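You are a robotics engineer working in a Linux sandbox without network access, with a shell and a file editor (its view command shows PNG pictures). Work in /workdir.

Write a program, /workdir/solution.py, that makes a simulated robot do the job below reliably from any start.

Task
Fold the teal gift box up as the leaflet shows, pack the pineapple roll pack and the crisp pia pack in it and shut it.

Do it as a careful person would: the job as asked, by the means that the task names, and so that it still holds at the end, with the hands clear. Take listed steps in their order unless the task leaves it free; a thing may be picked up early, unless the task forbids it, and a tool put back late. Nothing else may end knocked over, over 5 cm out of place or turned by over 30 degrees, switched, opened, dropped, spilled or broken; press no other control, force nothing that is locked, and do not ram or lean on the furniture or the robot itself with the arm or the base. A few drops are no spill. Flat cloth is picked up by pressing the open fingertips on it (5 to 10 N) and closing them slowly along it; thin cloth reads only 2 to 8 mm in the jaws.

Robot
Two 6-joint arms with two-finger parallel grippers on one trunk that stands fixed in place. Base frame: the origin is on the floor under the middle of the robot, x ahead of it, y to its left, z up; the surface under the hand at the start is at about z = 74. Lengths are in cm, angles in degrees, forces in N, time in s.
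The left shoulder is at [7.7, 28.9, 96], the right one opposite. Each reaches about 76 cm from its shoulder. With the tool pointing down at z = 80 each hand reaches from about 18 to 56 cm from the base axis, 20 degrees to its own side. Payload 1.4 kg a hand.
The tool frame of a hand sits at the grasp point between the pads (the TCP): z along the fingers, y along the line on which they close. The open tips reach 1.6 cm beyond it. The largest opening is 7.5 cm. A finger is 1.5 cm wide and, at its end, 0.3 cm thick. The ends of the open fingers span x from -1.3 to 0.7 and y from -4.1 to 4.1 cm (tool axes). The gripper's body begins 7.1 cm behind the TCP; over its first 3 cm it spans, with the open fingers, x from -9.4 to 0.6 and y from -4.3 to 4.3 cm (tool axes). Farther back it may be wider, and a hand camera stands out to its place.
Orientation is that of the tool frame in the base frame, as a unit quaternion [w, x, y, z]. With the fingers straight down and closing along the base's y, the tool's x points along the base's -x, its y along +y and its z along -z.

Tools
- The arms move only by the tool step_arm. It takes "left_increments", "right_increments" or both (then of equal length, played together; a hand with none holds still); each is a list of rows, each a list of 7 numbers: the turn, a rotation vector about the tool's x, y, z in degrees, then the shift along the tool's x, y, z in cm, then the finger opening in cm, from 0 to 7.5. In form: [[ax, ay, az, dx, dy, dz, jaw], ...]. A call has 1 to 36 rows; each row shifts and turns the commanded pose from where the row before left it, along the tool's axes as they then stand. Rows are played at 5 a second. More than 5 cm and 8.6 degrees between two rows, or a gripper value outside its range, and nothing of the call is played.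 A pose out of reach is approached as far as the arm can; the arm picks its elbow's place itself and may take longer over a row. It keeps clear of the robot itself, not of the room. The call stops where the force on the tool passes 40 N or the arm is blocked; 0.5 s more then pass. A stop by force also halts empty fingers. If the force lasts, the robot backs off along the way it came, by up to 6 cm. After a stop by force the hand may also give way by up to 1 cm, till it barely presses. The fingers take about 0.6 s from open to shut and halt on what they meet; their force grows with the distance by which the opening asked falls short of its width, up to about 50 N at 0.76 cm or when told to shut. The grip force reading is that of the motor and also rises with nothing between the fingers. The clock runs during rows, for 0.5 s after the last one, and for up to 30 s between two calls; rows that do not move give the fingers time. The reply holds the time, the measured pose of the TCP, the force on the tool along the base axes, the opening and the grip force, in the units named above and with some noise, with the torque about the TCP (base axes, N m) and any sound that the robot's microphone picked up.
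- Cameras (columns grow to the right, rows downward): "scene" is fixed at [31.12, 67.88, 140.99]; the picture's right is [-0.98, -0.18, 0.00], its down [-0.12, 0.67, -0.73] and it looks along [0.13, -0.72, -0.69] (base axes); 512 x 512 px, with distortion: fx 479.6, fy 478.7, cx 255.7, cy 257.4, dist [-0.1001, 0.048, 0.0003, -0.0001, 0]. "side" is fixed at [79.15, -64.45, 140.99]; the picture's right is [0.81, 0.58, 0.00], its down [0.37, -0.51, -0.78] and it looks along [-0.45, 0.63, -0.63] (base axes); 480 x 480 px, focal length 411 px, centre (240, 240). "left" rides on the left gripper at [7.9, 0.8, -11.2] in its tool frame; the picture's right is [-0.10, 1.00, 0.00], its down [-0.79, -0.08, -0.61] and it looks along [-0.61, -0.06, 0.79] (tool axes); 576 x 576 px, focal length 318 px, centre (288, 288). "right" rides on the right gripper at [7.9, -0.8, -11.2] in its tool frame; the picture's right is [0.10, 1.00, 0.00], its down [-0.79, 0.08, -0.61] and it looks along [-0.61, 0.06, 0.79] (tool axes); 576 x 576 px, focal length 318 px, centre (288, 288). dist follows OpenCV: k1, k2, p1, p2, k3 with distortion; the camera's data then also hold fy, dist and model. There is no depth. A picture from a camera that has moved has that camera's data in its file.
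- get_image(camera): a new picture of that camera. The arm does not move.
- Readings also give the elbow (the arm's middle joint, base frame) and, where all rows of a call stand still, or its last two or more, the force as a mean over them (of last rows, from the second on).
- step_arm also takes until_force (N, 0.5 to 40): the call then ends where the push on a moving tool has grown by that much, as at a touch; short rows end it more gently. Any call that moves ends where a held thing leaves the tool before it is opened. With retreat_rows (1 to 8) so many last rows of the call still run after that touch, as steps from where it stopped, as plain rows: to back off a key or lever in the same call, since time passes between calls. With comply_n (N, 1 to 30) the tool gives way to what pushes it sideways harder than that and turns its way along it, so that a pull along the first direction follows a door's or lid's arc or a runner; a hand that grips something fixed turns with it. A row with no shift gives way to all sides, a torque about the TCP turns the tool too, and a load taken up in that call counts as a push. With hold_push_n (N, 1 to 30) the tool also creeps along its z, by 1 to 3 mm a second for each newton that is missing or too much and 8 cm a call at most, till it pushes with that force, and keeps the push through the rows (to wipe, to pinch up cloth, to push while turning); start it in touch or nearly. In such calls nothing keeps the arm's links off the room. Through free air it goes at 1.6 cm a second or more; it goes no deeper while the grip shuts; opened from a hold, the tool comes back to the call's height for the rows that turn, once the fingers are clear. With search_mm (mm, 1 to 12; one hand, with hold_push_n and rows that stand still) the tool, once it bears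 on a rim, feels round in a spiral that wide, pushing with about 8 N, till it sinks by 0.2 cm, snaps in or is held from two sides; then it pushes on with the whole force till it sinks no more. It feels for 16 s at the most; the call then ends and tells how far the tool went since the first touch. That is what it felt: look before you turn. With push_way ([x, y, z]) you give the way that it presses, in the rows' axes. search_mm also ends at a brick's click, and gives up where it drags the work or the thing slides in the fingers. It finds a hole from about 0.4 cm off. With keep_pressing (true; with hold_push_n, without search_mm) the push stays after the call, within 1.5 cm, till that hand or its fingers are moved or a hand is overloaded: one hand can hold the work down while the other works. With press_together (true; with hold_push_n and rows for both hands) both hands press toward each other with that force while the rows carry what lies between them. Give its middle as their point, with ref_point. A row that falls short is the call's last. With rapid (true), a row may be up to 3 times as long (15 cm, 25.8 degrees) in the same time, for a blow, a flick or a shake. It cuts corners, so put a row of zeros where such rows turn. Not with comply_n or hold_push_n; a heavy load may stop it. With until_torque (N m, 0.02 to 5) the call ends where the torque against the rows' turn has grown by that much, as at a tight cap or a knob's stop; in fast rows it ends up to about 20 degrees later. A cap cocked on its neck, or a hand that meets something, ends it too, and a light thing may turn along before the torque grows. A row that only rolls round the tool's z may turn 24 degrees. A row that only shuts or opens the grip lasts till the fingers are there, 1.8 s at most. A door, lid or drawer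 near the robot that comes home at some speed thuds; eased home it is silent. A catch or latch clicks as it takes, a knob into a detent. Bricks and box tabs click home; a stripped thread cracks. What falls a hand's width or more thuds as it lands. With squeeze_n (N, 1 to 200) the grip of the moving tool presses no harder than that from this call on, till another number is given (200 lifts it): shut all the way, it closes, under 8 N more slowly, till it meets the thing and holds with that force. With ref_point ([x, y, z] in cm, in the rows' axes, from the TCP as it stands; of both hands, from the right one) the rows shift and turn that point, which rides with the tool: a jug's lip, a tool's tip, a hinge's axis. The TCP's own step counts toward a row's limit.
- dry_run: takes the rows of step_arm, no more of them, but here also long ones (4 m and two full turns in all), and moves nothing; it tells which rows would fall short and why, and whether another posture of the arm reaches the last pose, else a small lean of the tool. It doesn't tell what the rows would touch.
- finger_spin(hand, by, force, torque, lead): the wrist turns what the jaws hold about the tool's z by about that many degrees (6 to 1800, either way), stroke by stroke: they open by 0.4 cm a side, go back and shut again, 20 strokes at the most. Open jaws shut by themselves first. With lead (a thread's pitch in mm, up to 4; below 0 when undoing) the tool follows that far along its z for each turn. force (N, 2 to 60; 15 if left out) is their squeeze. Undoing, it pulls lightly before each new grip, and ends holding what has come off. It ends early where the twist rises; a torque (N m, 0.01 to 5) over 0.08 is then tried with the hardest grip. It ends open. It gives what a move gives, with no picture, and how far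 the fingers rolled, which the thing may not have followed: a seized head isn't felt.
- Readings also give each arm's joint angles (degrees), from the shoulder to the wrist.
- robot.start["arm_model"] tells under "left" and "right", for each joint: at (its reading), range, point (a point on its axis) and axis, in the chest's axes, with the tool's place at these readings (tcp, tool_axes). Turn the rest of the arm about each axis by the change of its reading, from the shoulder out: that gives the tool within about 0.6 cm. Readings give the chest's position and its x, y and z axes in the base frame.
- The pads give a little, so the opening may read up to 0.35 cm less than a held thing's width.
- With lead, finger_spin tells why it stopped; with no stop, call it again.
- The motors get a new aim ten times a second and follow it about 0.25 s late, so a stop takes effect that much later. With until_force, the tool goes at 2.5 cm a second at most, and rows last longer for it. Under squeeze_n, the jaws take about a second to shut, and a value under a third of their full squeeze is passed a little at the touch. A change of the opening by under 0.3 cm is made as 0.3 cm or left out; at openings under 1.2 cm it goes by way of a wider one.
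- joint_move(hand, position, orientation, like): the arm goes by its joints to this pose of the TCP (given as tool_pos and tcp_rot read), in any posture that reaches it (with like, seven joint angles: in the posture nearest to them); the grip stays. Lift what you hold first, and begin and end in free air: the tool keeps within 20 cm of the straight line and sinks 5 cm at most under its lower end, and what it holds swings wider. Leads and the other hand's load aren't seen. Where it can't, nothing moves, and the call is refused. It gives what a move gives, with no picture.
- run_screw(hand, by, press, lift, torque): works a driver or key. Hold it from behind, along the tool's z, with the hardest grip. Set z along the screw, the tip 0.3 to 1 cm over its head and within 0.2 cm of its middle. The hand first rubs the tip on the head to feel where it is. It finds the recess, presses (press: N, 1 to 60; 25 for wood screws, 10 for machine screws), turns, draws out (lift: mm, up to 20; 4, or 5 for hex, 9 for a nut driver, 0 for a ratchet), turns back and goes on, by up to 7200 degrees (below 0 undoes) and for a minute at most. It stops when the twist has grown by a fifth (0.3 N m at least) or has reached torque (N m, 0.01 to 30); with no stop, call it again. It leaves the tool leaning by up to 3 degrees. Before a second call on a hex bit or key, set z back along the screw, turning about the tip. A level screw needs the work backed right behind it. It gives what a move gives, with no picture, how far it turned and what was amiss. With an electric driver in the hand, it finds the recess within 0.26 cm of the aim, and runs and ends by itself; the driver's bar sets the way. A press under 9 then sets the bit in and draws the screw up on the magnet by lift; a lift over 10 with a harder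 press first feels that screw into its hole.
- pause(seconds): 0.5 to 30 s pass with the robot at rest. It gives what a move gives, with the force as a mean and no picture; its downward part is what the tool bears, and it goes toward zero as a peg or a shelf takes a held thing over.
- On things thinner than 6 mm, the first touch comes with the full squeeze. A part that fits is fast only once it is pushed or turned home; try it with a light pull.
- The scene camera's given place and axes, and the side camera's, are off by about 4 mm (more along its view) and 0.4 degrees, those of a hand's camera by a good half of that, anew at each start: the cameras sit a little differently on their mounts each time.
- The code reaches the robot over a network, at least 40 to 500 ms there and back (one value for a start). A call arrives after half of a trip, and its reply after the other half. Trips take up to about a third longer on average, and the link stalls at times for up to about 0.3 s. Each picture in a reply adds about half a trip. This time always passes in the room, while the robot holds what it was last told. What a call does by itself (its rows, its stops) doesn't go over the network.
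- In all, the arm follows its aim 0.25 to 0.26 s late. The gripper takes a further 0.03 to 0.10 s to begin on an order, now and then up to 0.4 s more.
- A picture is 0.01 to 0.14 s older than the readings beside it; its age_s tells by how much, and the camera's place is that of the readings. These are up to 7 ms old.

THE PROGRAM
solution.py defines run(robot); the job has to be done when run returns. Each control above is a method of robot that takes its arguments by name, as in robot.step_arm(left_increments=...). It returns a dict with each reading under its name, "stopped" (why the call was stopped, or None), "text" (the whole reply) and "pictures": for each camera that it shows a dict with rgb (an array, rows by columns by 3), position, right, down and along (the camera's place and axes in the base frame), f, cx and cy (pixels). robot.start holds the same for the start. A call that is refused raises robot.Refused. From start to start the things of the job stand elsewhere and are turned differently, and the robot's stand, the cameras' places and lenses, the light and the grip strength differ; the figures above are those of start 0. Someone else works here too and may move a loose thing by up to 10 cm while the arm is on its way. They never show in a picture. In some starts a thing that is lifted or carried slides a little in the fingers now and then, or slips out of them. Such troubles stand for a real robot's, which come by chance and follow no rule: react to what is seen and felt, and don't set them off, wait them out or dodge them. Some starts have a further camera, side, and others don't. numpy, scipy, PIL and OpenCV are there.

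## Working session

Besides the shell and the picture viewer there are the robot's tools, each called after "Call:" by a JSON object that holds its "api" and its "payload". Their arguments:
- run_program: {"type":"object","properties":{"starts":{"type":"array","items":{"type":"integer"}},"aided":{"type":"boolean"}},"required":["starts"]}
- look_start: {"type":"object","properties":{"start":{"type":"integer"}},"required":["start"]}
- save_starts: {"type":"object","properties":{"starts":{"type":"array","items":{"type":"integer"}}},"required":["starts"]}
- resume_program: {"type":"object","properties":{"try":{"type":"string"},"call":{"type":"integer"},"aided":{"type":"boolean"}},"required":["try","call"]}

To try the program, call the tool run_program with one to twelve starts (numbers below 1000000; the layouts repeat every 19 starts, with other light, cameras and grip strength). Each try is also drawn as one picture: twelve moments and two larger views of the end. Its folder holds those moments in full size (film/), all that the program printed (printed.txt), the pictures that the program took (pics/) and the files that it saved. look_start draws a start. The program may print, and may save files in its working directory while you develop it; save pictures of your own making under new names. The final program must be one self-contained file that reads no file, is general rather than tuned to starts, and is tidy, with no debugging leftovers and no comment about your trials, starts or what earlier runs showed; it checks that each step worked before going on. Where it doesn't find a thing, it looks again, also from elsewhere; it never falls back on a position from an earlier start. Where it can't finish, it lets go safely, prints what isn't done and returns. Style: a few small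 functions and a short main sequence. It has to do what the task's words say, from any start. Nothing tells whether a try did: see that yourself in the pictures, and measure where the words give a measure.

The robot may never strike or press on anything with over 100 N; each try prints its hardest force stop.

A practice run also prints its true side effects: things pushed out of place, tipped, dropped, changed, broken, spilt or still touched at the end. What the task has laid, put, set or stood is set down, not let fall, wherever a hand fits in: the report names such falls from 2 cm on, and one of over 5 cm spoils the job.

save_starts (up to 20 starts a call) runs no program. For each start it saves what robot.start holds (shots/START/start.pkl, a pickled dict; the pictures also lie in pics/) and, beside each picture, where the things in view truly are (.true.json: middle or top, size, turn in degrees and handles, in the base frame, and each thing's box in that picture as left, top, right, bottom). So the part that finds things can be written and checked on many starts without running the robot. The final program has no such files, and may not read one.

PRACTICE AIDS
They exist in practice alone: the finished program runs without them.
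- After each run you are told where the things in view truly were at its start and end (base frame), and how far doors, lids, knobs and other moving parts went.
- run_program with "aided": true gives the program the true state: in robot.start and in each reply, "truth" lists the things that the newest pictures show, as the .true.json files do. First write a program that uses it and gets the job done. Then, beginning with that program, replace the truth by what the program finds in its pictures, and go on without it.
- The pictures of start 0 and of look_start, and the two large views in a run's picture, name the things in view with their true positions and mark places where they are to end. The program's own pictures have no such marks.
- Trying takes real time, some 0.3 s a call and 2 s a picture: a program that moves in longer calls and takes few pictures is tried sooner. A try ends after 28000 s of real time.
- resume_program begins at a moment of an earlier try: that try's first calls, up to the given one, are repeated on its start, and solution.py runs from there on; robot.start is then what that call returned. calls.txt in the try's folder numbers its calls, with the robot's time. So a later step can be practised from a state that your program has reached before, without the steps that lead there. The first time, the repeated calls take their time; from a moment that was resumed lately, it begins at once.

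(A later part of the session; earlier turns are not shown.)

Call:
{"api": "run_program", "payload": {"starts": [112,113,114,115,116,117,118,119,120,121,122,123]}}

```text
start 112: the program ran to its end; ended at 1053 s after 695 calls; force stops 0; side effects: none; picture: runs/143_start112/film.png
truly, at the start (base frame, cm): teal gift box middle [28.4, 9.1, 74.1], turned -111.0 degrees; pineapple roll pack middle [35.7, 41.0, 74.9], turned -96.0 degrees; teal gift box inside top [28.7, 8.9, 74.3], turned -111.0 degrees; crisp pia pack middle [52.5, -18.5, 74.9], turned -82.0 degrees; teal gift box left inner wall middle [34.9, 26.0, 74.1], turned to 0.0 degrees (shut 90.0, open 0.0); teal gift box right inner wall middle [21.9, -7.8, 74.1], turned to 0.0 degrees (shut 90.0, open 0.0); teal gift box left front ear middle [23.9, 22.1, 74.1], turned to -0.0 degrees (shut 90.0, open 0.0); teal gift box left wall top middle [33.7, 22.9, 74.1], turned to 0.0 degrees (shut 90.0, open 0.0); teal gift box right lid wing middle [41.6, -6.2, 74.1], turned to 0.0 degrees (shut 90.0, open 0.0); teal gift box right wall top middle [23.0, -4.7, 74.1], turned to 0.0 degrees (shut 90.0, open 0.0); teal gift box right back ear middle [32.8, -4.0, 74.1], turned to 0.0 degrees (shut 90.0, open 0.0); teal gift box left outer wall middle [32.4, 19.7, 74.1], turned to -0.0 degrees (shut 90.0, open 0.0)
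truly, at the end (base frame, cm): teal gift box right wall top middle [42.5, -9.3, 80.3], turned to 86.7 degrees (shut 90.0, open 0.0); teal gift box left wall top middle [41.2, 6.7, 80.3], turned to 85.9 degrees (shut 90.0, open 0.0); teal gift box right outer wall middle [42.5, -9.6, 77.2], turned to 89.6 degrees (shut 90.0, open 0.0); teal gift box right lid wing middle [42.5, -8.4, 77.8], turned to 91.3 degrees (shut 90.0, open 0.0); teal gift box right inner wall middle [42.5, -8.9, 77.3], turned to 92.6 degrees (shut 90.0, open 0.0); teal gift box left outer wall middle [41.1, 7.0, 77.2], turned to 89.6 degrees (shut 90.0, open 0.0); teal gift box left lid wing middle [41.2, 5.9, 77.8], turned to 89.9 degrees (shut 90.0, open 0.0); teal gift box left inner wall middle [41.2, 6.3, 77.3], turned to 93.4 degrees (shut 90.0, open 0.0); teal gift box lid middle [41.9, -1.3, 80.0], turned to 91.1 degrees (shut 90.0, open 0.0); teal gift box front wall middle [35.9, -1.8, 77.2], turned to 89.2 degrees (shut 90.0, open 0.0); teal gift box back wall middle [47.6, -0.8, 77.2], turned to 91.2 degrees (shut 90.0, open 0.0)
truly, parts that move: teal gift box left inner wall turns from 90 (shut) to 0 (open) degrees: 0 at the start, 0 to 109.8 on the way, 93.4 at the end; teal gift box right inner wall turns from 90 (shut) to 0 (open) degrees: 0 at the start, 0 to 107.2 on the way, 92.6 at the end; teal gift box left front ear turns from 90 (shut) to 0 (open) degrees: -0 at the start, -25.9 to 156.6 on the way, 89.5 at the end; teal gift box left wall top turns from 90 (shut) to 0 (open) degrees: 0 at the start, 0 to 98.2 on the way, 85.9 at the end; teal gift box right lid wing turns from 90 (shut) to 0 (open) degrees: 0 at the start, -5.3 to 170.9 on the way, 91.3 at the end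; teal gift box right wall top turns from 90 (shut) to 0 (open) degrees: 0 at the start, -0.5 to 98.7 on the way, 86.7 at the end; teal gift box right back ear turns from 90 (shut) to 0 (open) degrees: 0 at the start, -21.9 to 155 on the way, 89.5 at the end; teal gift box left outer wall turns from 90 (shut) to 0 (open) degrees: -0 at the start, -0.1 to 90.4 on the way, 89.6 at the end
The box is folded, packed and shut.

start 113: the program ran to its end; ended at 1128 s after 737 calls; force stops 0; side effects: none; picture: runs/143_start113/film.png
truly, at the start (base frame, cm): teal gift box middle [28.0, 8.9, 74.1], turned -68.0 degrees; pineapple roll pack middle [30.9, 32.3, 74.9], turned 137.0 degrees; teal gift box inside top [28.4, 9.1, 74.3], turned -68.0 degrees; crisp pia pack middle [21.3, -30.7, 74.9], turned 106.0 degrees; teal gift box left back ear middle [32.1, 22.1, 74.1], turned to 0.0 degrees (shut 90.0, open 0.0); teal gift box back wall middle [36.3, 12.4, 74.1], turned to -0.0 degrees (shut 90.0, open 0.0); teal gift box left lid wing middle [40.9, 24.5, 74.1], turned to 0.0 degrees (shut 90.0, open 0.0); teal gift box left outer wall middle [23.6, 19.5, 74.1], turned to -0.0 degrees (shut 90.0, open 0.0); teal gift box lid middle [44.4, 15.7, 74.1], turned to -0.0 degrees (shut 90.0, open 0.0); teal gift box right front ear middle [23.9, -4.2, 74.1], turned to -0.0 degrees (shut 90.0, open 0.0); teal gift box left wall top middle [22.4, 22.6, 74.1], turned to 0.0 degrees (shut 90.0, open 0.0); teal gift box right wall top middle [33.6, -4.7, 74.1], turned to 0.0 degrees (shut 90.0, open 0.0); teal gift box right outer wall middle [32.4, -1.6, 74.1], turned to -0.0 degrees (shut 90.0, open 0.0); teal gift box right inner wall middle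 [34.9, -7.8, 74.1], turned to 0.0 degrees (shut 90.0, open 0.0); teal gift box left inner wall middle [21.1, 25.7, 74.1], turned to 0.0 degrees (shut 90.0, open 0.0); teal gift box front wall middle [19.8, 5.5, 74.1], turned to 0.0 degrees (shut 90.0, open 0.0)
truly, at the end (base frame, cm): teal gift box right wall top middle [36.9, -11.0, 80.3], turned to 83.1 degrees (shut 90.0, open 0.0); teal gift box right outer wall middle [36.9, -11.3, 77.2], turned to 89.6 degrees (shut 90.0, open 0.0); teal gift box right lid wing middle [36.9, -10.0, 77.8], turned to 94.3 degrees (shut 90.0, open 0.0); teal gift box right inner wall middle [36.9, -10.6, 77.3], turned to 96.2 degrees (shut 90.0, open 0.0); teal gift box left wall top middle [35.7, 5.0, 80.3], turned to 82.7 degrees (shut 90.0, open 0.0); teal gift box lid middle [36.3, -3.0, 80.0], turned to 91.1 degrees (shut 90.0, open 0.0); teal gift box left outer wall middle [35.7, 5.3, 77.2], turned to 89.6 degrees (shut 90.0, open 0.0); teal gift box left inner wall middle [35.7, 4.6, 77.3], turned to 96.5 degrees (shut 90.0, open 0.0); teal gift box front wall middle [30.4, -3.4, 77.2], turned to 89.2 degrees (shut 90.0, open 0.0); teal gift box tuck flap middle [30.7, -3.4, 77.1], turned to 88.5 degrees (shut 90.0, open 0.0); teal gift box back wall middle [42.1, -2.5, 77.2], turned to 91.2 degrees (shut 90.0, open 0.0)
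truly, parts that move: teal gift box left back ear turns from 90 (shut) to 0 (open) degrees: 0 at the start, -24.1 to 163 on the way, 89.5 at the end; teal gift box back wall turns from 90 (shut) to 0 (open) degrees: -0 at the start, -0 to 146.3 on the way, 91.2 at the end; teal gift box left lid wing turns from 90 (shut) to 0 (open) degrees: 0 at the start, 0 to 172 on the way, 91.1 at the end; teal gift box left outer wall turns from 90 (shut) to 0 (open) degrees: -0 at the start, -0.1 to 90.4 on the way, 89.6 at the end; teal gift box lid turns from 90 (shut) to 0 (open) degrees: -0 at the start, -1.7 to 91.1 on the way, 91.1 at the end; teal gift box right front ear turns from 90 (shut) to 0 (open) degrees: -0 at the start, -26.5 to 156.9 on the way, 89.5 at the end; teal gift box left wall top turns from 90 (shut) to 0 (open) degrees: 0 at the start, 0 to 98.4 on the way, 82.7 at the end; teal gift box right wall top turns from 90 (shut) to 0 (open) degrees: 0 at the start, 0 to 98.9 on the way, 83.1 at the end
Trouble while trying to shut the lid: the tuck flap has slipped from the finger
The box is folded, packed and shut.

start 114: the program ran to its end; ended at 1040 s after 713 calls; force stops 0; side effects: none; picture: runs/143_start114/film.png
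truly, at the start (base frame, cm): teal gift box middle [40.6, -2.6, 74.1], turned -77.0 degrees; pineapple roll pack middle [43.1, 26.3, 74.9], turned -55.0 degrees; teal gift box inside top [41.0, -2.5, 74.3], turned -77.0 degrees; crisp pia pack middle [38.5, -33.0, 74.9], turned 35.0 degrees; teal gift box left front ear middle [29.7, 5.8, 74.1], turned to -0.0 degrees (shut 90.0, open 0.0); teal gift box left wall top middle [37.3, 11.8, 74.1], turned to 0.0 degrees (shut 90.0, open 0.0); teal gift box left outer wall middle [38.1, 8.5, 74.1], turned to -0.0 degrees (shut 90.0, open 0.0); teal gift box left inner wall middle [36.6, 15.0, 74.1], turned to 0.0 degrees (shut 90.0, open 0.0); teal gift box front wall middle [31.9, -4.6, 74.1], turned to 0.0 degrees (shut 90.0, open 0.0); teal gift box right front ear middle [34.4, -14.9, 74.1], turned to -0.0 degrees (shut 90.0, open 0.0); teal gift box left back ear middle [46.9, 9.7, 74.1], turned to 0.0 degrees (shut 90.0, open 0.0); teal gift box right outer wall middle [43.1, -13.7, 74.1], turned to -0.0 degrees (shut 90.0, open 0.0); teal gift box right wall top middle [43.9, -17.0, 74.1], turned to 0.0 degrees (shut 90.0, open 0.0); teal gift box right inner wall middle [44.6, -20.3, 74.1], turned to 0.0 degrees (shut 90.0, open 0.0); teal gift box back wall middle [49.4, -0.6, 74.1], turned to -0.0 degrees (shut 90.0, open 0.0); teal gift box left lid wing middle [55.9, 10.6, 74.1], turned to 0.0 degrees (shut 90.0, open 0.0)
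truly, at the end (base frame, cm): teal gift box right wall top middle [35.3, -10.5, 80.3], turned to 82.4 degrees (shut 90.0, open 0.0); teal gift box right outer wall middle [35.4, -10.9, 77.2], turned to 89.6 degrees (shut 90.0, open 0.0); teal gift box right lid wing middle [35.3, -9.6, 77.8], turned to 92.9 degrees (shut 90.0, open 0.0); teal gift box right inner wall middle [35.3, -10.2, 77.3], turned to 96.9 degrees (shut 90.0, open 0.0); teal gift box left wall top middle [34.4, 5.5, 80.3], turned to 82.2 degrees (shut 90.0, open 0.0); teal gift box lid middle [34.9, -2.5, 80.0], turned to 91.1 degrees (shut 90.0, open 0.0); teal gift box left outer wall middle [34.4, 5.8, 77.2], turned to 89.6 degrees (shut 90.0, open 0.0); teal gift box left inner wall middle [34.4, 5.1, 77.3], turned to 97.1 degrees (shut 90.0, open 0.0); teal gift box front wall middle [28.9, -2.9, 77.2], turned to 89.2 degrees (shut 90.0, open 0.0); teal gift box tuck flap middle [29.2, -2.9, 77.1], turned to 88.5 degrees (shut 90.0, open 0.0); teal gift box back wall middle [40.7, -2.2, 77.2], turned to 91.2 degrees (shut 90.0, open 0.0)
truly, parts that move: teal gift box left front ear turns from 90 (shut) to 0 (open) degrees: -0 at the start, -27.4 to 156.3 on the way, 89.5 at the end; teal gift box left wall top turns from 90 (shut) to 0 (open) degrees: 0 at the start, 0 to 98 on the way, 82.2 at the end; teal gift box left outer wall turns from 90 (shut) to 0 (open) degrees: -0 at the start, -0.1 to 90.4 on the way, 89.6 at the end; teal gift box left inner wall turns from 90 (shut) to 0 (open) degrees: 0 at the start, 0 to 109.4 on the way, 97.1 at the end; teal gift box front wall turns from 90 (shut) to 0 (open) degrees: 0 at the start, 0 to 147.7 on the way, 89.2 at the end; teal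 gift box right front ear turns from 90 (shut) to 0 (open) degrees: -0 at the start, -27.4 to 160.3 on the way, 89.5 at the end; teal gift box left back ear turns from 90 (shut) to 0 (open) degrees: 0 at the start, -25.4 to 157.3 on the way, 89.5 at the end; teal gift box right outer wall turns from 90 (shut) to 0 (open) degrees: -0 at the start, -0.1 to 90.4 on the way, 89.6 at the end
Trouble while trying to shut the lid: the tuck flap has slipped from the finger
The box is folded, packed and shut.

start 115: the program ran to its end; ended at 1217 s after 676 calls; force stops 0; side effects: none; picture: runs/143_start115/film.png
truly, at the start (base frame, cm): teal gift box middle [39.1, 0.3, 74.1], turned -118.0 degrees; pineapple roll pack middle [50.3, 37.1, 74.9], turned -175.0 degrees; teal gift box inside top [39.4, 0.2, 74.3], turned -118.0 degrees; crisp pia pack middle [29.6, -30.7, 74.9], turned 137.0 degrees; teal gift box right wall top middle [32.1, -12.7, 74.1], turned to 0.0 degrees (shut 90.0, open 0.0); teal gift box right outer wall middle [33.7, -9.7, 74.1], turned to -0.0 degrees (shut 90.0, open 0.0); teal gift box right inner wall middle [30.6, -15.7, 74.1], turned to 0.0 degrees (shut 90.0, open 0.0); teal gift box right front ear middle [26.3, -4.9, 74.1], turned to -0.0 degrees (shut 90.0, open 0.0); teal gift box right back ear middle [41.9, -13.2, 74.1], turned to 0.0 degrees (shut 90.0, open 0.0); teal gift box front wall middle [31.2, 4.5, 74.1], turned to 0.0 degrees (shut 90.0, open 0.0); teal gift box back wall middle [47.0, -3.9, 74.1], turned to -0.0 degrees (shut 90.0, open 0.0); teal gift box right lid wing middle [50.4, -16.4, 74.1], turned to 0.0 degrees (shut 90.0, open 0.0); teal gift box lid middle [54.7, -8.0,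 74.1], turned to -0.0 degrees (shut 90.0, open 0.0); teal gift box left outer wall middle [44.4, 10.4, 74.1], turned to -0.0 degrees (shut 90.0, open 0.0); teal gift box left front ear middle [36.3, 13.9, 74.1], turned to -0.0 degrees (shut 90.0, open 0.0); teal gift box left back ear middle [51.8, 5.6, 74.1], turned to 0.0 degrees (shut 90.0, open 0.0)
truly, at the end (base frame, cm): teal gift box right wall top middle [41.8, -8.4, 80.3], turned to 89.1 degrees (shut 90.0, open 0.0); teal gift box left wall top middle [40.4, 7.6, 80.3], turned to 87.5 degrees (shut 90.0, open 0.0); teal gift box right outer wall middle [41.8, -8.7, 77.2], turned to 89.5 degrees (shut 90.0, open 0.0); teal gift box left outer wall middle [40.4, 7.9, 77.2], turned to 89.6 degrees (shut 90.0, open 0.0); teal gift box right lid wing middle [41.7, -7.5, 77.8], turned to 91.6 degrees (shut 90.0, open 0.0); teal gift box right inner wall middle [41.7, -8.0, 77.3], turned to 90.3 degrees (shut 90.0, open 0.0); teal gift box left lid wing middle [40.5, 6.7, 77.8], turned to 91.4 degrees (shut 90.0, open 0.0); teal gift box left inner wall middle [40.4, 7.2, 77.3], turned to 91.9 degrees (shut 90.0, open 0.0); teal gift box lid middle [41.1, -0.4, 80.0], turned to 91.0 degrees (shut 90.0, open 0.0); teal gift box front wall middle [35.2, -0.9, 77.2], turned to 89.2 degrees (shut 90.0, open 0.0); teal gift box back wall middle [46.9, 0.1, 77.2], turned to 91.2 degrees (shut 90.0, open 0.0)
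truly, parts that move: teal gift box right wall top turns from 90 (shut) to 0 (open) degrees: 0 at the start, 0 to 99.4 on the way, 89.1 at the end; teal gift box right outer wall turns from 90 (shut) to 0 (open) degrees: -0 at the start, -0.1 to 90.4 on the way, 89.5 at the end; teal gift box right inner wall turns from 90 (shut) to 0 (open) degrees: 0 at the start, 0 to 97.4 on the way, 90.3 at the end; teal gift box right front ear turns from 90 (shut) to 0 (open) degrees: -0 at the start, -25.4 to 154.8 on the way, 89.5 at the end; teal gift box right back ear turns from 90 (shut) to 0 (open) degrees: 0 at the start, -22.6 to 158.1 on the way, 89.5 at the end; teal gift box front wall turns from 90 (shut) to 0 (open) degrees: 0 at the start, 0 to 147.2 on the way, 89.2 at the end; teal gift box back wall turns from 90 (shut) to 0 (open) degrees: -0 at the start, -0 to 146.6 on the way, 91.2 at the end; teal gift box right lid wing turns from 90 (shut) to 0 (open) degrees: 0 at the start, -4.3 to 170.5 on the way, 91.6 at the end
The box is folded, packed and shut.

start 116: the program ran to its end; ended at 1094 s after 707 calls; force stops 0; side effects: none; picture: runs/143_start116/film.png
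truly, at the start (base frame, cm): teal gift box middle [33.9, 9.9, 74.1], turned -100.0 degrees; pineapple roll pack middle [54.3, 34.4, 74.9], turned 66.0 degrees; teal gift box inside top [34.3, 9.9, 74.3], turned -100.0 degrees; crisp pia pack middle [30.1, -18.4, 74.9], turned -28.0 degrees; teal gift box right inner wall middle [30.7, -7.9, 74.1], turned to 0.0 degrees (shut 90.0, open 0.0); teal gift box right wall top middle [31.3, -4.6, 74.1], turned to 0.0 degrees (shut 90.0, open 0.0); teal gift box right outer wall middle [31.9, -1.3, 74.1], turned to -0.0 degrees (shut 90.0, open 0.0); teal gift box right back ear middle [40.7, -2.1, 74.1], turned to 0.0 degrees (shut 90.0, open 0.0); teal gift box right front ear middle [23.3, 1.0, 74.1], turned to -0.0 degrees (shut 90.0, open 0.0); teal gift box right lid wing middle [49.8, -2.5, 74.1], turned to 0.0 degrees (shut 90.0, open 0.0); teal gift box back wall middle [42.7, 8.3, 74.1], turned to -0.0 degrees (shut 90.0, open 0.0); teal gift box front wall middle [25.1, 11.5, 74.1], turned to 0.0 degrees (shut 90.0, open 0.0); teal gift box lid middle [51.4, 6.8, 74.1], turned to -0.0 degrees (shut 90.0, open 0.0); teal gift box left outer wall middle [35.9, 21.1, 74.1], turned to -0.0 degrees (shut 90.0, open 0.0); teal gift box left back ear middle [44.4, 18.8, 74.1], turned to 0.0 degrees (shut 90.0, open 0.0); teal gift box left front ear middle [27.1, 21.9, 74.1], turned to -0.0 degrees (shut 90.0, open 0.0)
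truly, at the end (base frame, cm): teal gift box right wall top middle [42.6, -9.2, 80.3], turned to 87.7 degrees (shut 90.0, open 0.0); teal gift box left wall top middle [42.2, 6.8, 80.3], turned to 82.8 degrees (shut 90.0, open 0.0); teal gift box right outer wall middle [42.6, -9.6, 77.2], turned to 89.5 degrees (shut 90.0, open 0.0); teal gift box right lid wing middle [42.6, -8.3, 77.8], turned to 92.6 degrees (shut 90.0, open 0.0); teal gift box right inner wall middle [42.6, -8.8, 77.3], turned to 91.6 degrees (shut 90.0, open 0.0); teal gift box left outer wall middle [42.2, 7.1, 77.2], turned to 89.6 degrees (shut 90.0, open 0.0); teal gift box left inner wall middle [42.2, 6.4, 77.3], turned to 96.4 degrees (shut 90.0, open 0.0); teal gift box lid middle [42.4, -1.2, 80.0], turned to 91.1 degrees (shut 90.0, open 0.0); teal gift box front wall middle [36.5, -1.3, 77.2], turned to 89.2 degrees (shut 90.0, open 0.0); teal gift box back wall middle [48.3, -1.1, 77.2], turned to 91.2 degrees (shut 90.0, open 0.0)
truly, parts that move: teal gift box right inner wall turns from 90 (shut) to 0 (open) degrees: 0 at the start, 0 to 109.8 on the way, 91.6 at the end; teal gift box right wall top turns from 90 (shut) to 0 (open) degrees: 0 at the start, 0 to 99 on the way, 87.7 at the end; teal gift box right outer wall turns from 90 (shut) to 0 (open) degrees: -0 at the start, -0.1 to 90.4 on the way, 89.5 at the end; teal gift box right back ear turns from 90 (shut) to 0 (open) degrees: 0 at the start, -22.2 to 155.4 on the way, 89.5 at the end; teal gift box right front ear turns from 90 (shut) to 0 (open) degrees: -0 at the start, -25.6 to 159.1 on the way, 89.5 at the end; teal gift box right lid wing turns from 90 (shut) to 0 (open) degrees: 0 at the start, -3.5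 to 172 on the way, 92.6 at the end; teal gift box back wall turns from 90 (shut) to 0 (open) degrees: -0 at the start, -0 to 145.9 on the way, 91.2 at the end; teal gift box front wall turns from 90 (shut) to 0 (open) degrees: 0 at the start, 0 to 146.7 on the way, 89.2 at the end
The box is folded, packed and shut.

start 117: the program ran to its end; ended at 1019 s after 690 calls; force stops 0; side effects: none; picture: runs/143_start117/film.png
truly, at the start (base frame, cm): teal gift box middle [37.6, -14.7, 74.1], turned -78.0 degrees; pineapple roll pack middle [49.4, 26.7, 74.9], turned -61.0 degrees; teal gift box inside top [38.0, -14.6, 74.3], turned -78.0 degrees; crisp pia pack middle [59.5, -35.0, 74.9], turned -114.0 degrees; teal gift box right inner wall middle [41.3, -32.4, 74.1], turned to 0.0 degrees (shut 90.0, open 0.0); teal gift box right front ear middle [31.1, -26.8, 74.1], turned to -0.0 degrees (shut 90.0, open 0.0); teal gift box right wall top middle [40.6, -29.1, 74.1], turned to 0.0 degrees (shut 90.0, open 0.0); teal gift box right outer wall middle [39.9, -25.8, 74.1], turned to -0.0 degrees (shut 90.0, open 0.0)
truly, at the end (base frame, cm): teal gift box left wall top middle [41.5, 8.6, 80.3], turned to 85.3 degrees (shut 90.0, open 0.0); teal gift box right wall top middle [42.0, -7.5, 80.3], turned to 86.9 degrees (shut 90.0, open 0.0); teal gift box left outer wall middle [41.5, 8.9, 77.2], turned to 89.6 degrees (shut 90.0, open 0.0); teal gift box left lid wing middle [41.5, 7.7, 77.8], turned to 92.0 degrees (shut 90.0, open 0.0); teal gift box left inner wall middle [41.5, 8.2, 77.3], turned to 94.0 degrees (shut 90.0, open 0.0); teal gift box right outer wall middle [42.0, -7.8, 77.2], turned to 89.6 degrees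 (shut 90.0, open 0.0); teal gift box right inner wall middle [42.0, -7.1, 77.3], turned to 92.4 degrees (shut 90.0, open 0.0); teal gift box right lid wing middle [42.0, -6.5, 77.8], turned to 93.1 degrees (shut 90.0, open 0.0); teal gift box lid middle [41.8, 0.5, 80.0], turned to 91.0 degrees (shut 90.0, open 0.0); teal gift box front wall middle [35.8, 0.4, 77.2], turned to 89.2 degrees (shut 90.0, open 0.0); teal gift box back wall middle [47.6, 0.7, 77.2], turned to 91.2 degrees (shut 90.0, open 0.0)
truly, parts that move: teal gift box right inner wall turns from 90 (shut) to 0 (open) degrees: 0 at the start, 0 to 103.5 on the way, 92.4 at the end; teal gift box right front ear turns from 90 (shut) to 0 (open) degrees: -0 at the start, -27.5 to 156.6 on the way, 89.5 at the end; teal gift box right wall top turns from 90 (shut) to 0 (open) degrees: 0 at the start, 0 to 98.3 on the way, 86.9 at the end; teal gift box right outer wall turns from 90 (shut) to 0 (open) degrees: -0 at the start, -0.1 to 90.4 on the way, 89.6 at the end; teal gift box front wall turns from 90 (shut) to 0 (open) degrees: 0 at the start, 0 to 147.6 on the way, 89.2 at the end; teal gift box right back ear turns from 90 (shut) to 0 (open) degrees: 0 at the start, -24.8 to 157.3 on the way, 89.5 at the end; teal gift box back wall turns from 90 (shut) to 0 (open) degrees: -0 at the start, -0 to 147.3 on the way, 91.2 at the end; teal gift box left front ear turns from 90 (shut) to 0 (open) degrees: -0 at the start, -27.4 to 158 on the way, 89.5 at the end
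The box is folded, packed and shut.

start 118: the program ran to its end; ended at 1117 s after 656 calls; force stops 0; side effects: none; picture: runs/143_start118/film.png
truly, at the start (base frame, cm): teal gift box middle [29.0, -3.9, 74.1], turned -126.0 degrees; pineapple roll pack middle [30.8, 30.5, 74.9], turned -60.0 degrees; teal gift box inside top [29.3, -4.2, 74.3], turned -126.0 degrees; crisp pia pack middle [27.9, -35.3, 74.9], turned -145.0 degrees; teal gift box right back ear middle [29.8, -17.7, 74.1], turned to 0.0 degrees (shut 90.0, open 0.0); teal gift box right lid wing middle [37.8, -22.1, 74.1], turned to 0.0 degrees (shut 90.0, open 0.0); teal gift box back wall middle [36.2, -9.2, 74.1], turned to -0.0 degrees (shut 90.0, open 0.0); teal gift box lid middle [43.3, -14.5, 74.1], turned to -0.0 degrees (shut 90.0, open 0.0); teal gift box right outer wall middle [22.2, -13.1, 74.1], turned to -0.0 degrees (shut 90.0, open 0.0); teal gift box right wall top middle [20.2, -15.8, 74.1], turned to 0.0 degrees (shut 90.0, open 0.0); teal gift box tuck flap middle [50.1, -19.4, 74.1], turned to -0.0 degrees (shut 90.0, open 0.0); teal gift box left front ear middle [28.2, 9.9, 74.1], turned to -0.0 degrees (shut 90.0, open 0.0); teal gift box right inner wall middle [18.3, -18.5, 74.1], turned to 0.0 degrees (shut 90.0, open 0.0); teal gift box front wall middle [21.8, 1.4, 74.1], turned to 0.0 degrees (shut 90.0, open 0.0); teal gift box left lid wing middle [49.0, -6.9, 74.1], turned to 0.0 degrees (shut 90.0, open 0.0); teal gift box left back ear middle [42.4, -0.6, 74.1], turned to 0.0 degrees (shut 90.0, open 0.0)
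truly, at the end (base frame, cm): teal gift box right wall top middle [41.6, -8.6, 80.3], turned to 90.1 degrees (shut 90.0, open 0.0); teal gift box left wall top middle [41.1, 7.4, 80.3], turned to 89.6 degrees (shut 90.0, open 0.0); teal gift box right outer wall middle [41.6, -9.0, 77.2], turned to 89.5 degrees (shut 90.0, open 0.0); teal gift box left outer wall middle [41.1, 7.7, 77.2], turned to 89.5 degrees (shut 90.0, open 0.0); teal gift box right inner wall middle [41.6, -8.3, 77.2], turned to 89.2 degrees (shut 90.0, open 0.0); teal gift box right lid wing middle [41.6, -7.6, 77.8], turned to 96.2 degrees (shut 90.0, open 0.0); teal gift box left inner wall middle [41.1, 7.0, 77.3], turned to 89.8 degrees (shut 90.0, open 0.0); teal gift box left lid wing middle [41.2, 6.3, 77.8], turned to 96.2 degrees (shut 90.0, open 0.0); teal gift box lid middle [41.4, -0.6, 80.0], turned to 91.0 degrees (shut 90.0, open 0.0); teal gift box front wall middle [35.4, -0.8, 77.2], turned to 89.2 degrees (shut 90.0, open 0.0); teal gift box back wall middle [47.2, -0.4, 77.2], turned to 91.2 degrees (shut 90.0, open 0.0); gift box leaflet middle [70.3, -5.1, 87.3], turned -89.0 degrees
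truly, parts that move: teal gift box right back ear turns from 90 (shut) to 0 (open) degrees: 0 at the start, -22.2 to 157.5 on the way, 89.5 at the end; teal gift box right lid wing turns from 90 (shut) to 0 (open) degrees: 0 at the start, -4.1 to 172 on the way, 96.2 at the end; teal gift box back wall turns from 90 (shut) to 0 (open) degrees: -0 at the start, -0 to 146.2 on the way, 91.2 at the end; teal gift box lid turns from 90 (shut) to 0 (open) degrees: -0 at the start, -2.4 to 91.1 on the way, 91 at the end; teal gift box right outer wall turns from 90 (shut) to 0 (open) degrees: -0 at the start, -0.1 to 90.4 on the way, 89.5 at the end; teal gift box right wall top turns from 90 (shut) to 0 (open) degrees: 0 at the start, 0 to 98.7 on the way, 90.1 at the end; teal gift box tuck flap turns from 90 (shut) to 0 (open) degrees: -0 at the start, -3.3 to 125.3 on the way, 88.6 at the end; teal gift box left front ear turns from 90 (shut) to 0 (open) degrees: -0 at the start, -25.4 to 154.4 on the way, 89.5 at the end
The box is folded, packed and shut.

start 119: the program ran to its end; ended at 1295 s after 792 calls; force stops 0; side effects: none; picture: runs/143_start119/film.png
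truly, at the start (base frame, cm): teal gift box middle [31.3, 11.2, 74.1], turned -72.0 degrees; pineapple roll pack middle [36.8, 38.0, 74.9], turned 74.0 degrees; teal gift box inside top [31.7, 11.4, 74.3], turned -72.0 degrees; crisp pia pack middle [31.4, -27.5, 74.9], turned -92.0 degrees; teal gift box right inner wall middle [37.0, -6.0, 74.1], turned to 0.0 degrees (shut 90.0, open 0.0); teal gift box left back ear middle [36.4, 24.1, 74.1], turned to 0.0 degrees (shut 90.0, open 0.0); teal gift box right wall top middle [36.0, -2.8, 74.1], turned to 0.0 degrees (shut 90.0, open 0.0); teal gift box right outer wall middle [34.9, 0.4, 74.1], turned to -0.0 degrees (shut 90.0, open 0.0); teal gift box right front ear middle [26.3, -1.6, 74.1], turned to -0.0 degrees (shut 90.0, open 0.0); teal gift box left lid wing middle [45.3, 25.8, 74.1], turned to 0.0 degrees (shut 90.0, open 0.0); teal gift box left wall top middle [26.7, 25.3, 74.1], turned to 0.0 degrees (shut 90.0, open 0.0); teal gift box left inner wall middle [25.7, 28.4, 74.1], turned to 0.0 degrees (shut 90.0, open 0.0); teal gift box left outer wall middle [27.8, 22.1, 74.1], turned to -0.0 degrees (shut 90.0, open 0.0); teal gift box back wall middle [39.9, 14.1, 74.1], turned to -0.0 degrees (shut 90.0, open 0.0); teal gift box right back ear middle [43.1, 3.9, 74.1], turned to 0.0 degrees (shut 90.0, open 0.0); teal gift box lid middle [48.2, 16.8, 74.1], turned to -0.0 degrees (shut 90.0, open 0.0)
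truly, at the end (base frame, cm): teal gift box middle [36.5, -11.3, 74.1], turned -86.0 degrees; pineapple roll pack middle [36.9, -10.8, 75.2], turned 3.0 degrees; teal gift box inside top [36.9, -11.3, 74.3], turned -86.0 degrees; crisp pia pack middle [37.1, -11.2, 77.0], turned -177.0 degrees; teal gift box right lid wing middle [40.3, -18.2, 86.0], turned to 91.7 degrees (shut 90.0, open 0.0); teal gift box tuck flap middle [39.1, -11.1, 92.1], turned to 78.8 degrees (shut 90.0, open 0.0); teal gift box right wall top middle [37.1, -19.3, 80.3], turned to 82.9 degrees (shut 90.0, open 0.0); teal gift box lid middle [42.0, -10.9, 86.0], turned to 1.3 degrees (shut 90.0, open 0.0); teal gift box right front ear middle [33.8, -19.6, 77.1], turned to 89.5 degrees (shut 90.0, open 0.0); teal gift box right outer wall middle [37.1, -19.7, 77.2], turned to 89.6 degrees (shut 90.0, open 0.0); teal gift box right inner wall middle [37.1, -19.0, 77.3], turned to 96.4 degrees (shut 90.0, open 0.0); teal gift box left lid wing middle [39.2, -3.7, 86.0], turned to 83.3 degrees (shut 90.0, open 0.0); teal gift box front wall middle [30.6, -11.8, 77.2], turned to 89.6 degrees (shut 90.0, open 0.0); teal gift box back wall middle [42.3, -10.9, 77.2], turned to 91.2 degrees (shut 90.0, open 0.0); teal gift box left wall top middle [35.9, -3.3, 80.3], turned to 83.4 degrees (shut 90.0, open 0.0); teal gift box left inner wall middle [36.0, -3.7, 77.3], turned to 95.9 degrees (shut 90.0, open 0.0)
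truly, parts that move: teal gift box right inner wall turns from 90 (shut) to 0 (open) degrees: 0 at the start, 0 to 108.1 on the way, 96.4 at the end; teal gift box left back ear turns from 90 (shut) to 0 (open) degrees: 0 at the start, -25.5 to 157.9 on the way, 89.5 at the end; teal gift box right wall top turns from 90 (shut) to 0 (open) degrees: 0 at the start, -0.3 to 98.4 on the way, 82.9 at the end; teal gift box right outer wall turns from 90 (shut) to 0 (open) degrees: -0 at the start, -0.1 to 90.4 on the way, 89.6 at the end; teal gift box right front ear turns from 90 (shut) to 0 (open) degrees: -0 at the start, -24.8 to 158.1 on the way, 89.5 at the end; teal gift box left lid wing turns from 90 (shut) to 0 (open) degrees: 0 at the start, 0 to 172 on the way, 83.3 at the end; teal gift box left wall top turns from 90 (shut) to 0 (open) degrees: 0 at the start, 0 to 98.5 on the way, 83.4 at the end; teal gift box left inner wall turns from 90 (shut) to 0 (open) degrees: 0 at the start, 0 to 105.9 on the way, 95.9 at the end
Trouble while trying to shut the lid: the tuck flap has slipped from the finger
Trouble while trying to shut the lid: the tuck flap has slipped from the finger
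Trouble while trying to shut the lid: the tuck flap has slipped from the finger
Stopped: could not shut the lid. Not done: shut the box

start 120: the program ran to its end; ended at 1243 s after 663 calls; force stops 0; side effects: none; picture: runs/143_start120/film.png
truly, at the start (base frame, cm): teal gift box middle [41.7, -7.7, 74.1], turned -83.0 degrees; pineapple roll pack middle [47.8, 19.1, 74.9], turned 153.0 degrees; teal gift box inside top [42.1, -7.7, 74.3], turned -83.0 degrees; crisp pia pack middle [57.2, -32.4, 74.9], turned -55.0 degrees; teal gift box right inner wall middle [43.9, -25.7, 74.1], turned to 0.0 degrees (shut 90.0, open 0.0); teal gift box left inner wall middle [39.6, 10.3, 74.1], turned to 0.0 degrees (shut 90.0, open 0.0); teal gift box right wall top middle [43.5, -22.4, 74.1], turned to 0.0 degrees (shut 90.0, open 0.0); teal gift box right front ear middle [34.2, -19.3, 74.1], turned to -0.0 degrees (shut 90.0, open 0.0)
truly, at the end (base frame, cm): teal gift box right wall top middle [43.8, -8.5, 80.3], turned to 86.5 degrees (shut 90.0, open 0.0); teal gift box left wall top middle [43.4, 7.5, 80.3], turned to 83.5 degrees (shut 90.0, open 0.0); teal gift box right outer wall middle [43.8, -8.9, 77.2], turned to 89.6 degrees (shut 90.0, open 0.0); teal gift box left outer wall middle [43.4, 7.8, 77.2], turned to 89.6 degrees (shut 90.0, open 0.0); teal gift box right inner wall middle [43.8, -8.1, 77.3], turned to 92.8 degrees (shut 90.0, open 0.0); teal gift box right lid wing middle [43.8, -7.4, 77.8], turned to 97.9 degrees (shut 90.0, open 0.0); teal gift box left lid wing middle [43.4, 6.7, 77.8], turned to 91.0 degrees (shut 90.0, open 0.0); teal gift box left inner wall middle [43.4, 7.1, 77.3], turned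 to 95.8 degrees (shut 90.0, open 0.0); teal gift box lid middle [43.6, -0.5, 80.0], turned to 91.1 degrees (shut 90.0, open 0.0); teal gift box front wall middle [37.7, -0.7, 77.2], turned to 89.2 degrees (shut 90.0, open 0.0); teal gift box back wall middle [49.4, -0.3, 77.2], turned to 91.2 degrees (shut 90.0, open 0.0)
truly, parts that move: teal gift box right inner wall turns from 90 (shut) to 0 (open) degrees: 0 at the start, 0 to 106.6 on the way, 92.8 at the end; teal gift box left inner wall turns from 90 (shut) to 0 (open) degrees: 0 at the start, 0 to 111.5 on the way, 95.8 at the end; teal gift box right wall top turns from 90 (shut) to 0 (open) degrees: 0 at the start, 0 to 99.3 on the way, 86.5 at the end; teal gift box right front ear turns from 90 (shut) to 0 (open) degrees: -0 at the start, -25.4 to 156.2 on the way, 89.5 at the end; teal gift box right outer wall turns from 90 (shut) to 0 (open) degrees: -0 at the start, -0.1 to 90.4 on the way, 89.6 at the end; teal gift box front wall turns from 90 (shut) to 0 (open) degrees: 0 at the start, 0 to 147.2 on the way, 89.2 at the end; teal gift box left wall top turns from 90 (shut) to 0 (open) degrees: 0 at the start, 0 to 98.1 on the way, 83.5 at the end; teal gift box right back ear turns from 90 (shut) to 0 (open) degrees: 0 at the start, -24.8 to 157.9 on the way, 89.5 at the end
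The box is folded, packed and shut.

start 121: the program ran to its end; ended at 1092 s after 684 calls; force stops 0; side effects: none; picture: runs/143_start121/film.png
truly, at the start (base frame, cm): teal gift box middle [48.2, 6.4, 74.1], turned -158.0 degrees; pineapple roll pack middle [41.9, 35.2, 74.9], turned -12.0 degrees; teal gift box inside top [48.4, 6.0, 74.3], turned -158.0 degrees; crisp pia pack middle [41.4, -30.2, 74.9], turned 67.0 degrees; teal gift box right inner wall middle [31.5, -0.5, 74.1], turned to 0.0 degrees (shut 90.0, open 0.0); teal gift box right back ear middle [41.8, -5.8, 74.1], turned to 0.0 degrees (shut 90.0, open 0.0); teal gift box right wall top middle [34.5, 0.8, 74.1], turned to 0.0 degrees (shut 90.0, open 0.0); teal gift box right lid wing middle [46.2, -13.7, 74.1], turned to 0.0 degrees (shut 90.0, open 0.0); teal gift box right outer wall middle [37.7, 2.1, 74.1], turned to -0.0 degrees (shut 90.0, open 0.0); teal gift box right front ear middle [35.1, 10.5, 74.1], turned to -0.0 degrees (shut 90.0, open 0.0); teal gift box front wall middle [44.8, 14.7, 74.1], turned to 0.0 degrees (shut 90.0, open 0.0); teal gift box back wall middle [51.6, -1.9, 74.1], turned to -0.0 degrees (shut 90.0, open 0.0); teal gift box lid middle [55.0, -10.0, 74.1], turned to -0.0 degrees (shut 90.0, open 0.0); teal gift box tuck flap middle [58.1, -17.8, 74.1], turned to -0.0 degrees (shut 90.0, open 0.0); teal gift box left front ear middle [54.7, 18.6, 74.1], turned to -0.0 degrees (shut 90.0, open 0.0); teal gift box left outer wall middle [58.8, 10.7, 74.1], turned to -0.0 degrees (shut 90.0, open 0.0)
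truly, at the end (base frame, cm): teal gift box right wall top middle [43.5, -8.8, 80.3], turned to 87.7 degrees (shut 90.0, open 0.0); teal gift box left wall top middle [42.8, 7.3, 80.3], turned to 87.9 degrees (shut 90.0, open 0.0); teal gift box right outer wall middle [43.5, -9.1, 77.2], turned to 89.5 degrees (shut 90.0, open 0.0); teal gift box right lid wing middle [43.5, -7.9, 77.8], turned to 91.1 degrees (shut 90.0, open 0.0); teal gift box right inner wall middle [43.5, -8.4, 77.3], turned to 91.6 degrees (shut 90.0, open 0.0); teal gift box left outer wall middle [42.8, 7.6, 77.2], turned to 89.5 degrees (shut 90.0, open 0.0); teal gift box left inner wall middle [42.8, 6.9, 77.3], turned to 91.4 degrees (shut 90.0, open 0.0); teal gift box left lid wing middle [42.8, 6.2, 77.8], turned to 95.1 degrees (shut 90.0, open 0.0); teal gift box lid middle [43.2, -0.8, 80.0], turned to 91.1 degrees (shut 90.0, open 0.0); teal gift box front wall middle [37.2, -1.0, 77.2], turned to 89.2 degrees (shut 90.0, open 0.0); teal gift box back wall middle [49.0, -0.5, 77.2], turned to 91.2 degrees (shut 90.0, open 0.0)
truly, parts that move: teal gift box right inner wall turns from 90 (shut) to 0 (open) degrees: 0 at the start, 0 to 109.8 on the way, 91.6 at the end; teal gift box right back ear turns from 90 (shut) to 0 (open) degrees: 0 at the start, -23.5 to 156.5 on the way, 89.5 at the end; teal gift box right wall top turns from 90 (shut) to 0 (open) degrees: 0 at the start, 0 to 98.5 on the way, 87.7 at the end; teal gift box right lid wing turns from 90 (shut) to 0 (open) degrees: 0 at the start, -4.7 to 169.4 on the way, 91.1 at the end; teal gift box right outer wall turns from 90 (shut) to 0 (open) degrees: -0 at the start, -0.1 to 90.4 on the way, 89.5 at the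 end; teal gift box right front ear turns from 90 (shut) to 0 (open) degrees: -0 at the start, -27.3 to 154.9 on the way, 89.5 at the end; teal gift box front wall turns from 90 (shut) to 0 (open) degrees: 0 at the start, 0 to 147.3 on the way, 89.2 at the end; teal gift box back wall turns from 90 (shut) to 0 (open) degrees: -0 at the start, -0 to 146.8 on the way, 91.2 at the end
The box is folded, packed and shut.

start 122: the program ran to its end; ended at 1289 s after 683 calls; force stops 0; side effects: none; picture: runs/143_start122/film.png
truly, at the start (base frame, cm): teal gift box middle [27.5, -6.9, 74.1], turned -68.0 degrees; pineapple roll pack middle [29.7, 28.3, 74.9], turned -104.0 degrees; teal gift box inside top [27.9, -6.8, 74.3], turned -68.0 degrees; crisp pia pack middle [49.8, -31.3, 74.9], turned -146.0 degrees; teal gift box right wall top middle [33.1, -20.6, 74.1], turned to 0.0 degrees (shut 90.0, open 0.0); teal gift box right inner wall middle [34.3, -23.7, 74.1], turned to 0.0 degrees (shut 90.0, open 0.0); teal gift box right outer wall middle [31.8, -17.5, 74.1], turned to -0.0 degrees (shut 90.0, open 0.0); teal gift box right back ear middle [39.7, -13.4, 74.1], turned to 0.0 degrees (shut 90.0, open 0.0); teal gift box right front ear middle [23.3, -20.1, 74.1], turned to -0.0 degrees (shut 90.0, open 0.0); teal gift box left wall top middle [22.0, 6.8, 74.1], turned to 0.0 degrees (shut 90.0, open 0.0); teal gift box left outer wall middle [23.2, 3.7, 74.1], turned to -0.0 degrees (shut 90.0, open 0.0); teal gift box left back ear middle [31.7, 6.2, 74.1], turned to 0.0 degrees (shut 90.0, open 0.0); teal gift box left inner wall middle [20.7, 9.9, 74.1], turned to 0.0 degrees (shut 90.0, open 0.0); teal gift box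 back wall middle [35.8, -3.5, 74.1], turned to -0.0 degrees (shut 90.0, open 0.0); teal gift box front wall middle [19.3, -10.3, 74.1], turned to 0.0 degrees (shut 90.0, open 0.0); teal gift box left front ear middle [15.4, -0.4, 74.1], turned to -0.0 degrees (shut 90.0, open 0.0)
truly, at the end (base frame, cm): teal gift box right wall top middle [41.7, -9.5, 80.3], turned to 89.4 degrees (shut 90.0, open 0.0); teal gift box left wall top middle [41.4, 6.5, 80.3], turned to 89.0 degrees (shut 90.0, open 0.0); teal gift box right outer wall middle [41.7, -9.9, 77.2], turned to 89.5 degrees (shut 90.0, open 0.0); teal gift box right inner wall middle [41.7, -9.2, 77.3], turned to 89.9 degrees (shut 90.0, open 0.0); teal gift box right lid wing middle [41.7, -8.4, 77.8], turned to 99.5 degrees (shut 90.0, open 0.0); teal gift box left outer wall middle [41.4, 6.8, 77.2], turned to 89.5 degrees (shut 90.0, open 0.0); teal gift box left inner wall middle [41.4, 6.1, 77.3], turned to 90.3 degrees (shut 90.0, open 0.0); teal gift box left lid wing middle [41.4, 5.5, 77.8], turned to 94.1 degrees (shut 90.0, open 0.0); teal gift box lid middle [41.6, -1.5, 80.0], turned to 91.1 degrees (shut 90.0, open 0.0); teal gift box front wall middle [35.6, -1.6, 77.2], turned to 89.2 degrees (shut 90.0, open 0.0); teal gift box back wall middle [47.4, -1.4, 77.2], turned to 91.2 degrees (shut 90.0, open 0.0); gift box leaflet middle [70.8, -7.3, 87.3], turned -89.0 degrees
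truly, parts that move: teal gift box right wall top turns from 90 (shut) to 0 (open) degrees: 0 at the start, 0 to 99.1 on the way, 89.4 at the end; teal gift box right inner wall turns from 90 (shut) to 0 (open) degrees: 0 at the start, 0 to 108.3 on the way, 89.9 at the end; teal gift box right outer wall turns from 90 (shut) to 0 (open) degrees: -0 at the start, -0.1 to 90.4 on the way, 89.5 at the end; teal gift box right back ear turns from 90 (shut) to 0 (open) degrees: 0 at the start, -25.3 to 159.3 on the way, 89.5 at the end; teal gift box right front ear turns from 90 (shut) to 0 (open) degrees: -0 at the start, -26.2 to 154 on the way, 89.5 at the end; teal gift box left wall top turns from 90 (shut) to 0 (open) degrees: 0 at the start, 0 to 98.3 on the way, 89 at the end; teal gift box left outer wall turns from 90 (shut) to 0 (open) degrees: -0 at the start, -0.1 to 90.4 on the way, 89.5 at the end; teal gift box left back ear turns from 90 (shut) to 0 (open) degrees: 0 at the start, -27.8 to 157.4 on the way, 89.5 at the end
The box is folded, packed and shut.

start 123: the program ran to its end; ended at 1039 s after 686 calls; force stops 0; side effects: none; picture: runs/143_start123/film.png
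truly, at the start (base frame, cm): teal gift box middle [33.3, 14.0, 74.1], turned -105.0 degrees; pineapple roll pack middle [38.6, 42.9, 74.9], turned -148.0 degrees; teal gift box inside top [33.7, 13.8, 74.3], turned -105.0 degrees; crisp pia pack middle [37.7, -31.3, 74.9], turned 93.0 degrees; teal gift box left front ear middle [27.6, 26.5, 74.1], turned to -0.0 degrees (shut 90.0, open 0.0); teal gift box left outer wall middle [36.3, 25.0, 74.1], turned to -0.0 degrees (shut 90.0, open 0.0); teal gift box left wall top middle [37.2, 28.2, 74.1], turned to 0.0 degrees (shut 90.0, open 0.0); teal gift box left inner wall middle [38.0, 31.4, 74.1], turned to 0.0 degrees (shut 90.0, open 0.0); teal gift box front wall middle [24.7, 16.3, 74.1], turned to 0.0 degrees (shut 90.0, open 0.0); teal gift box left back ear middle [44.6, 21.9, 74.1], turned to 0.0 degrees (shut 90.0, open 0.0); teal gift box back wall middle [42.0, 11.6, 74.1], turned to -0.0 degrees (shut 90.0, open 0.0); teal gift box right front ear middle [22.0, 6.0, 74.1], turned to -0.0 degrees (shut 90.0, open 0.0); teal gift box right outer wall middle [30.3, 2.9, 74.1], turned to -0.0 degrees (shut 90.0, open 0.0); teal gift box left lid wing middle [53.0, 18.4, 74.1], turned to 0.0 degrees (shut 90.0, open 0.0); teal gift box right back ear middle [39.1, 1.4, 74.1], turned to 0.0 degrees (shut 90.0, open 0.0); teal gift box lid middle [50.4, 9.3, 74.1], turned to -0.0 degrees (shut 90.0, open 0.0)
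truly, at the end (base frame, cm): teal gift box right wall top middle [43.0, -8.4, 80.3], turned to 87.5 degrees (shut 90.0, open 0.0); teal gift box left wall top middle [42.0, 7.7, 80.3], turned to 85.3 degrees (shut 90.0, open 0.0); teal gift box right outer wall middle [43.0, -8.7, 77.2], turned to 89.5 degrees (shut 90.0, open 0.0); teal gift box left outer wall middle [42.0, 8.0, 77.2], turned to 89.6 degrees (shut 90.0, open 0.0); teal gift box right lid wing middle [43.0, -7.4, 77.8], turned to 92.9 degrees (shut 90.0, open 0.0); teal gift box right inner wall middle [43.0, -8.0, 77.3], turned to 91.8 degrees (shut 90.0, open 0.0); teal gift box left inner wall middle [42.0, 7.3, 77.3], turned to 94.0 degrees (shut 90.0, open 0.0); teal gift box left lid wing middle [42.1, 6.6, 77.8], turned to 96.1 degrees (shut 90.0, open 0.0); teal gift box lid middle [42.5, -0.3, 80.0], turned to 91.1 degrees (shut 90.0, open 0.0); teal gift box front wall middle [36.6, -0.7, 77.2], turned to 89.2 degrees (shut 90.0, open 0.0); teal gift box back wall middle [48.3, 0.0, 77.2], turned to 91.2 degrees (shut 90.0, open 0.0)
truly, parts that move: teal gift box left front ear turns from 90 (shut) to 0 (open) degrees: -0 at the start, -26.2 to 154.7 on the way, 89.5 at the end; teal gift box left outer wall turns from 90 (shut) to 0 (open) degrees: -0 at the start, -0.2 to 90.4 on the way, 89.6 at the end; teal gift box left wall top turns from 90 (shut) to 0 (open) degrees: 0 at the start, -0.3 to 98.2 on the way, 85.3 at the end; teal gift box left inner wall turns from 90 (shut) to 0 (open) degrees: 0 at the start, 0 to 110.4 on the way, 94 at the end; teal gift box front wall turns from 90 (shut) to 0 (open) degrees: 0 at the start, 0 to 147.4 on the way, 89.2 at the end; teal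 gift box left back ear turns from 90 (shut) to 0 (open) degrees: 0 at the start, -27.3 to 161.9 on the way, 89.5 at the end; teal gift box back wall turns from 90 (shut) to 0 (open) degrees: -0 at the start, -0 to 147.4 on the way, 91.2 at the end; teal gift box right front ear turns from 90 (shut) to 0 (open) degrees: -0 at the start, -27.3 to 151.6 on the way, 89.5 at the end
The box is folded, packed and shut.
```

```bash
cd /workdir; cp solution.py dev/merged_143.py; cp dev/job.py dev/job_143.py; for s in 113 114 119; do echo == $s; awk '/pause/{n++; l[n]=$1} END{for(i=1;i<=n;i++) printf "%s ", l[i]; print ""}' runs/143_start$s/calls.txt; ls runs/143_start$s/pics | grep png | awk -F_ '$1>620' | sed 's/.png//; s/_left/L/; s/_right/R/; s/_scene/S/; s/_side/D/' | tr '\n' ' '; echo; done
```

```text
== 113
252 295 326 339 371 382 577 604 633 644 692 730 
623S 624R 625L 626D 641S 642R 643L 644D 645S 646R 647L 648D 649S 650R 651L 652D 657S 658R 659L 660D 676S 677R 678L 679D 683S 684R 685L 686D 689S 690R 691L 692D 696S 697R 698L 699D 706S 707R 708L 709D 710S 711R 712L 713D 714S 715R 716L 717D 724S 725R 726L 727D 730S 731R 732L 733D 736S 737R 738L 739D 743S 744R 745L 746D 750S 751R 752L 753D 755S 756R 757L 758D 765S 766R 767L 768D 
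== 114
221 263 296 309 339 350 550 576 607 616 666 706 
621D 622S 623R 624L 625D 632S 633R 634L 635D 649S 650R 651L 652D 656S 657R 658L 659D 662S 663R 664L 665D 669S 670R 671L 672D 679S 680R 681L 682D 683S 684R 685L 686D 687S 688R 689L 690D 699S 700R 701L 702D 706S 707R 708L 709D 713S 714R 715L 716D 720S 721R 722L 723D 727S 728R 729L 730D 732S 733R 734L 735D 742S 743R 744L 745D 
== 119
280 321 354 367 398 409 598 625 655 665 705 714 754 765 
636S 637R 638L 639D 645S 646R 647L 648D 663S 664R 665L 666D 667S 668R 669L 670D 671S 672R 673L 674D 680S 681R 682L 683D 697S 698R 699L 700D 704S 705R 706L 707D 714S 715R 716L 717D 718S 719R 720L 721D 722S 723R 724L 725D 730S 731R 732L 733D 746S 747R 748L 749D 753S 754R 755L 756D 763S 764R 765L 766D 767S 768R 769L 770D 771S 772R 773L 774D 779S 780R 781L 782D 797S 798R 799L 800D 804S 805R 806L 807D 814S 815R 816L 817D 
```

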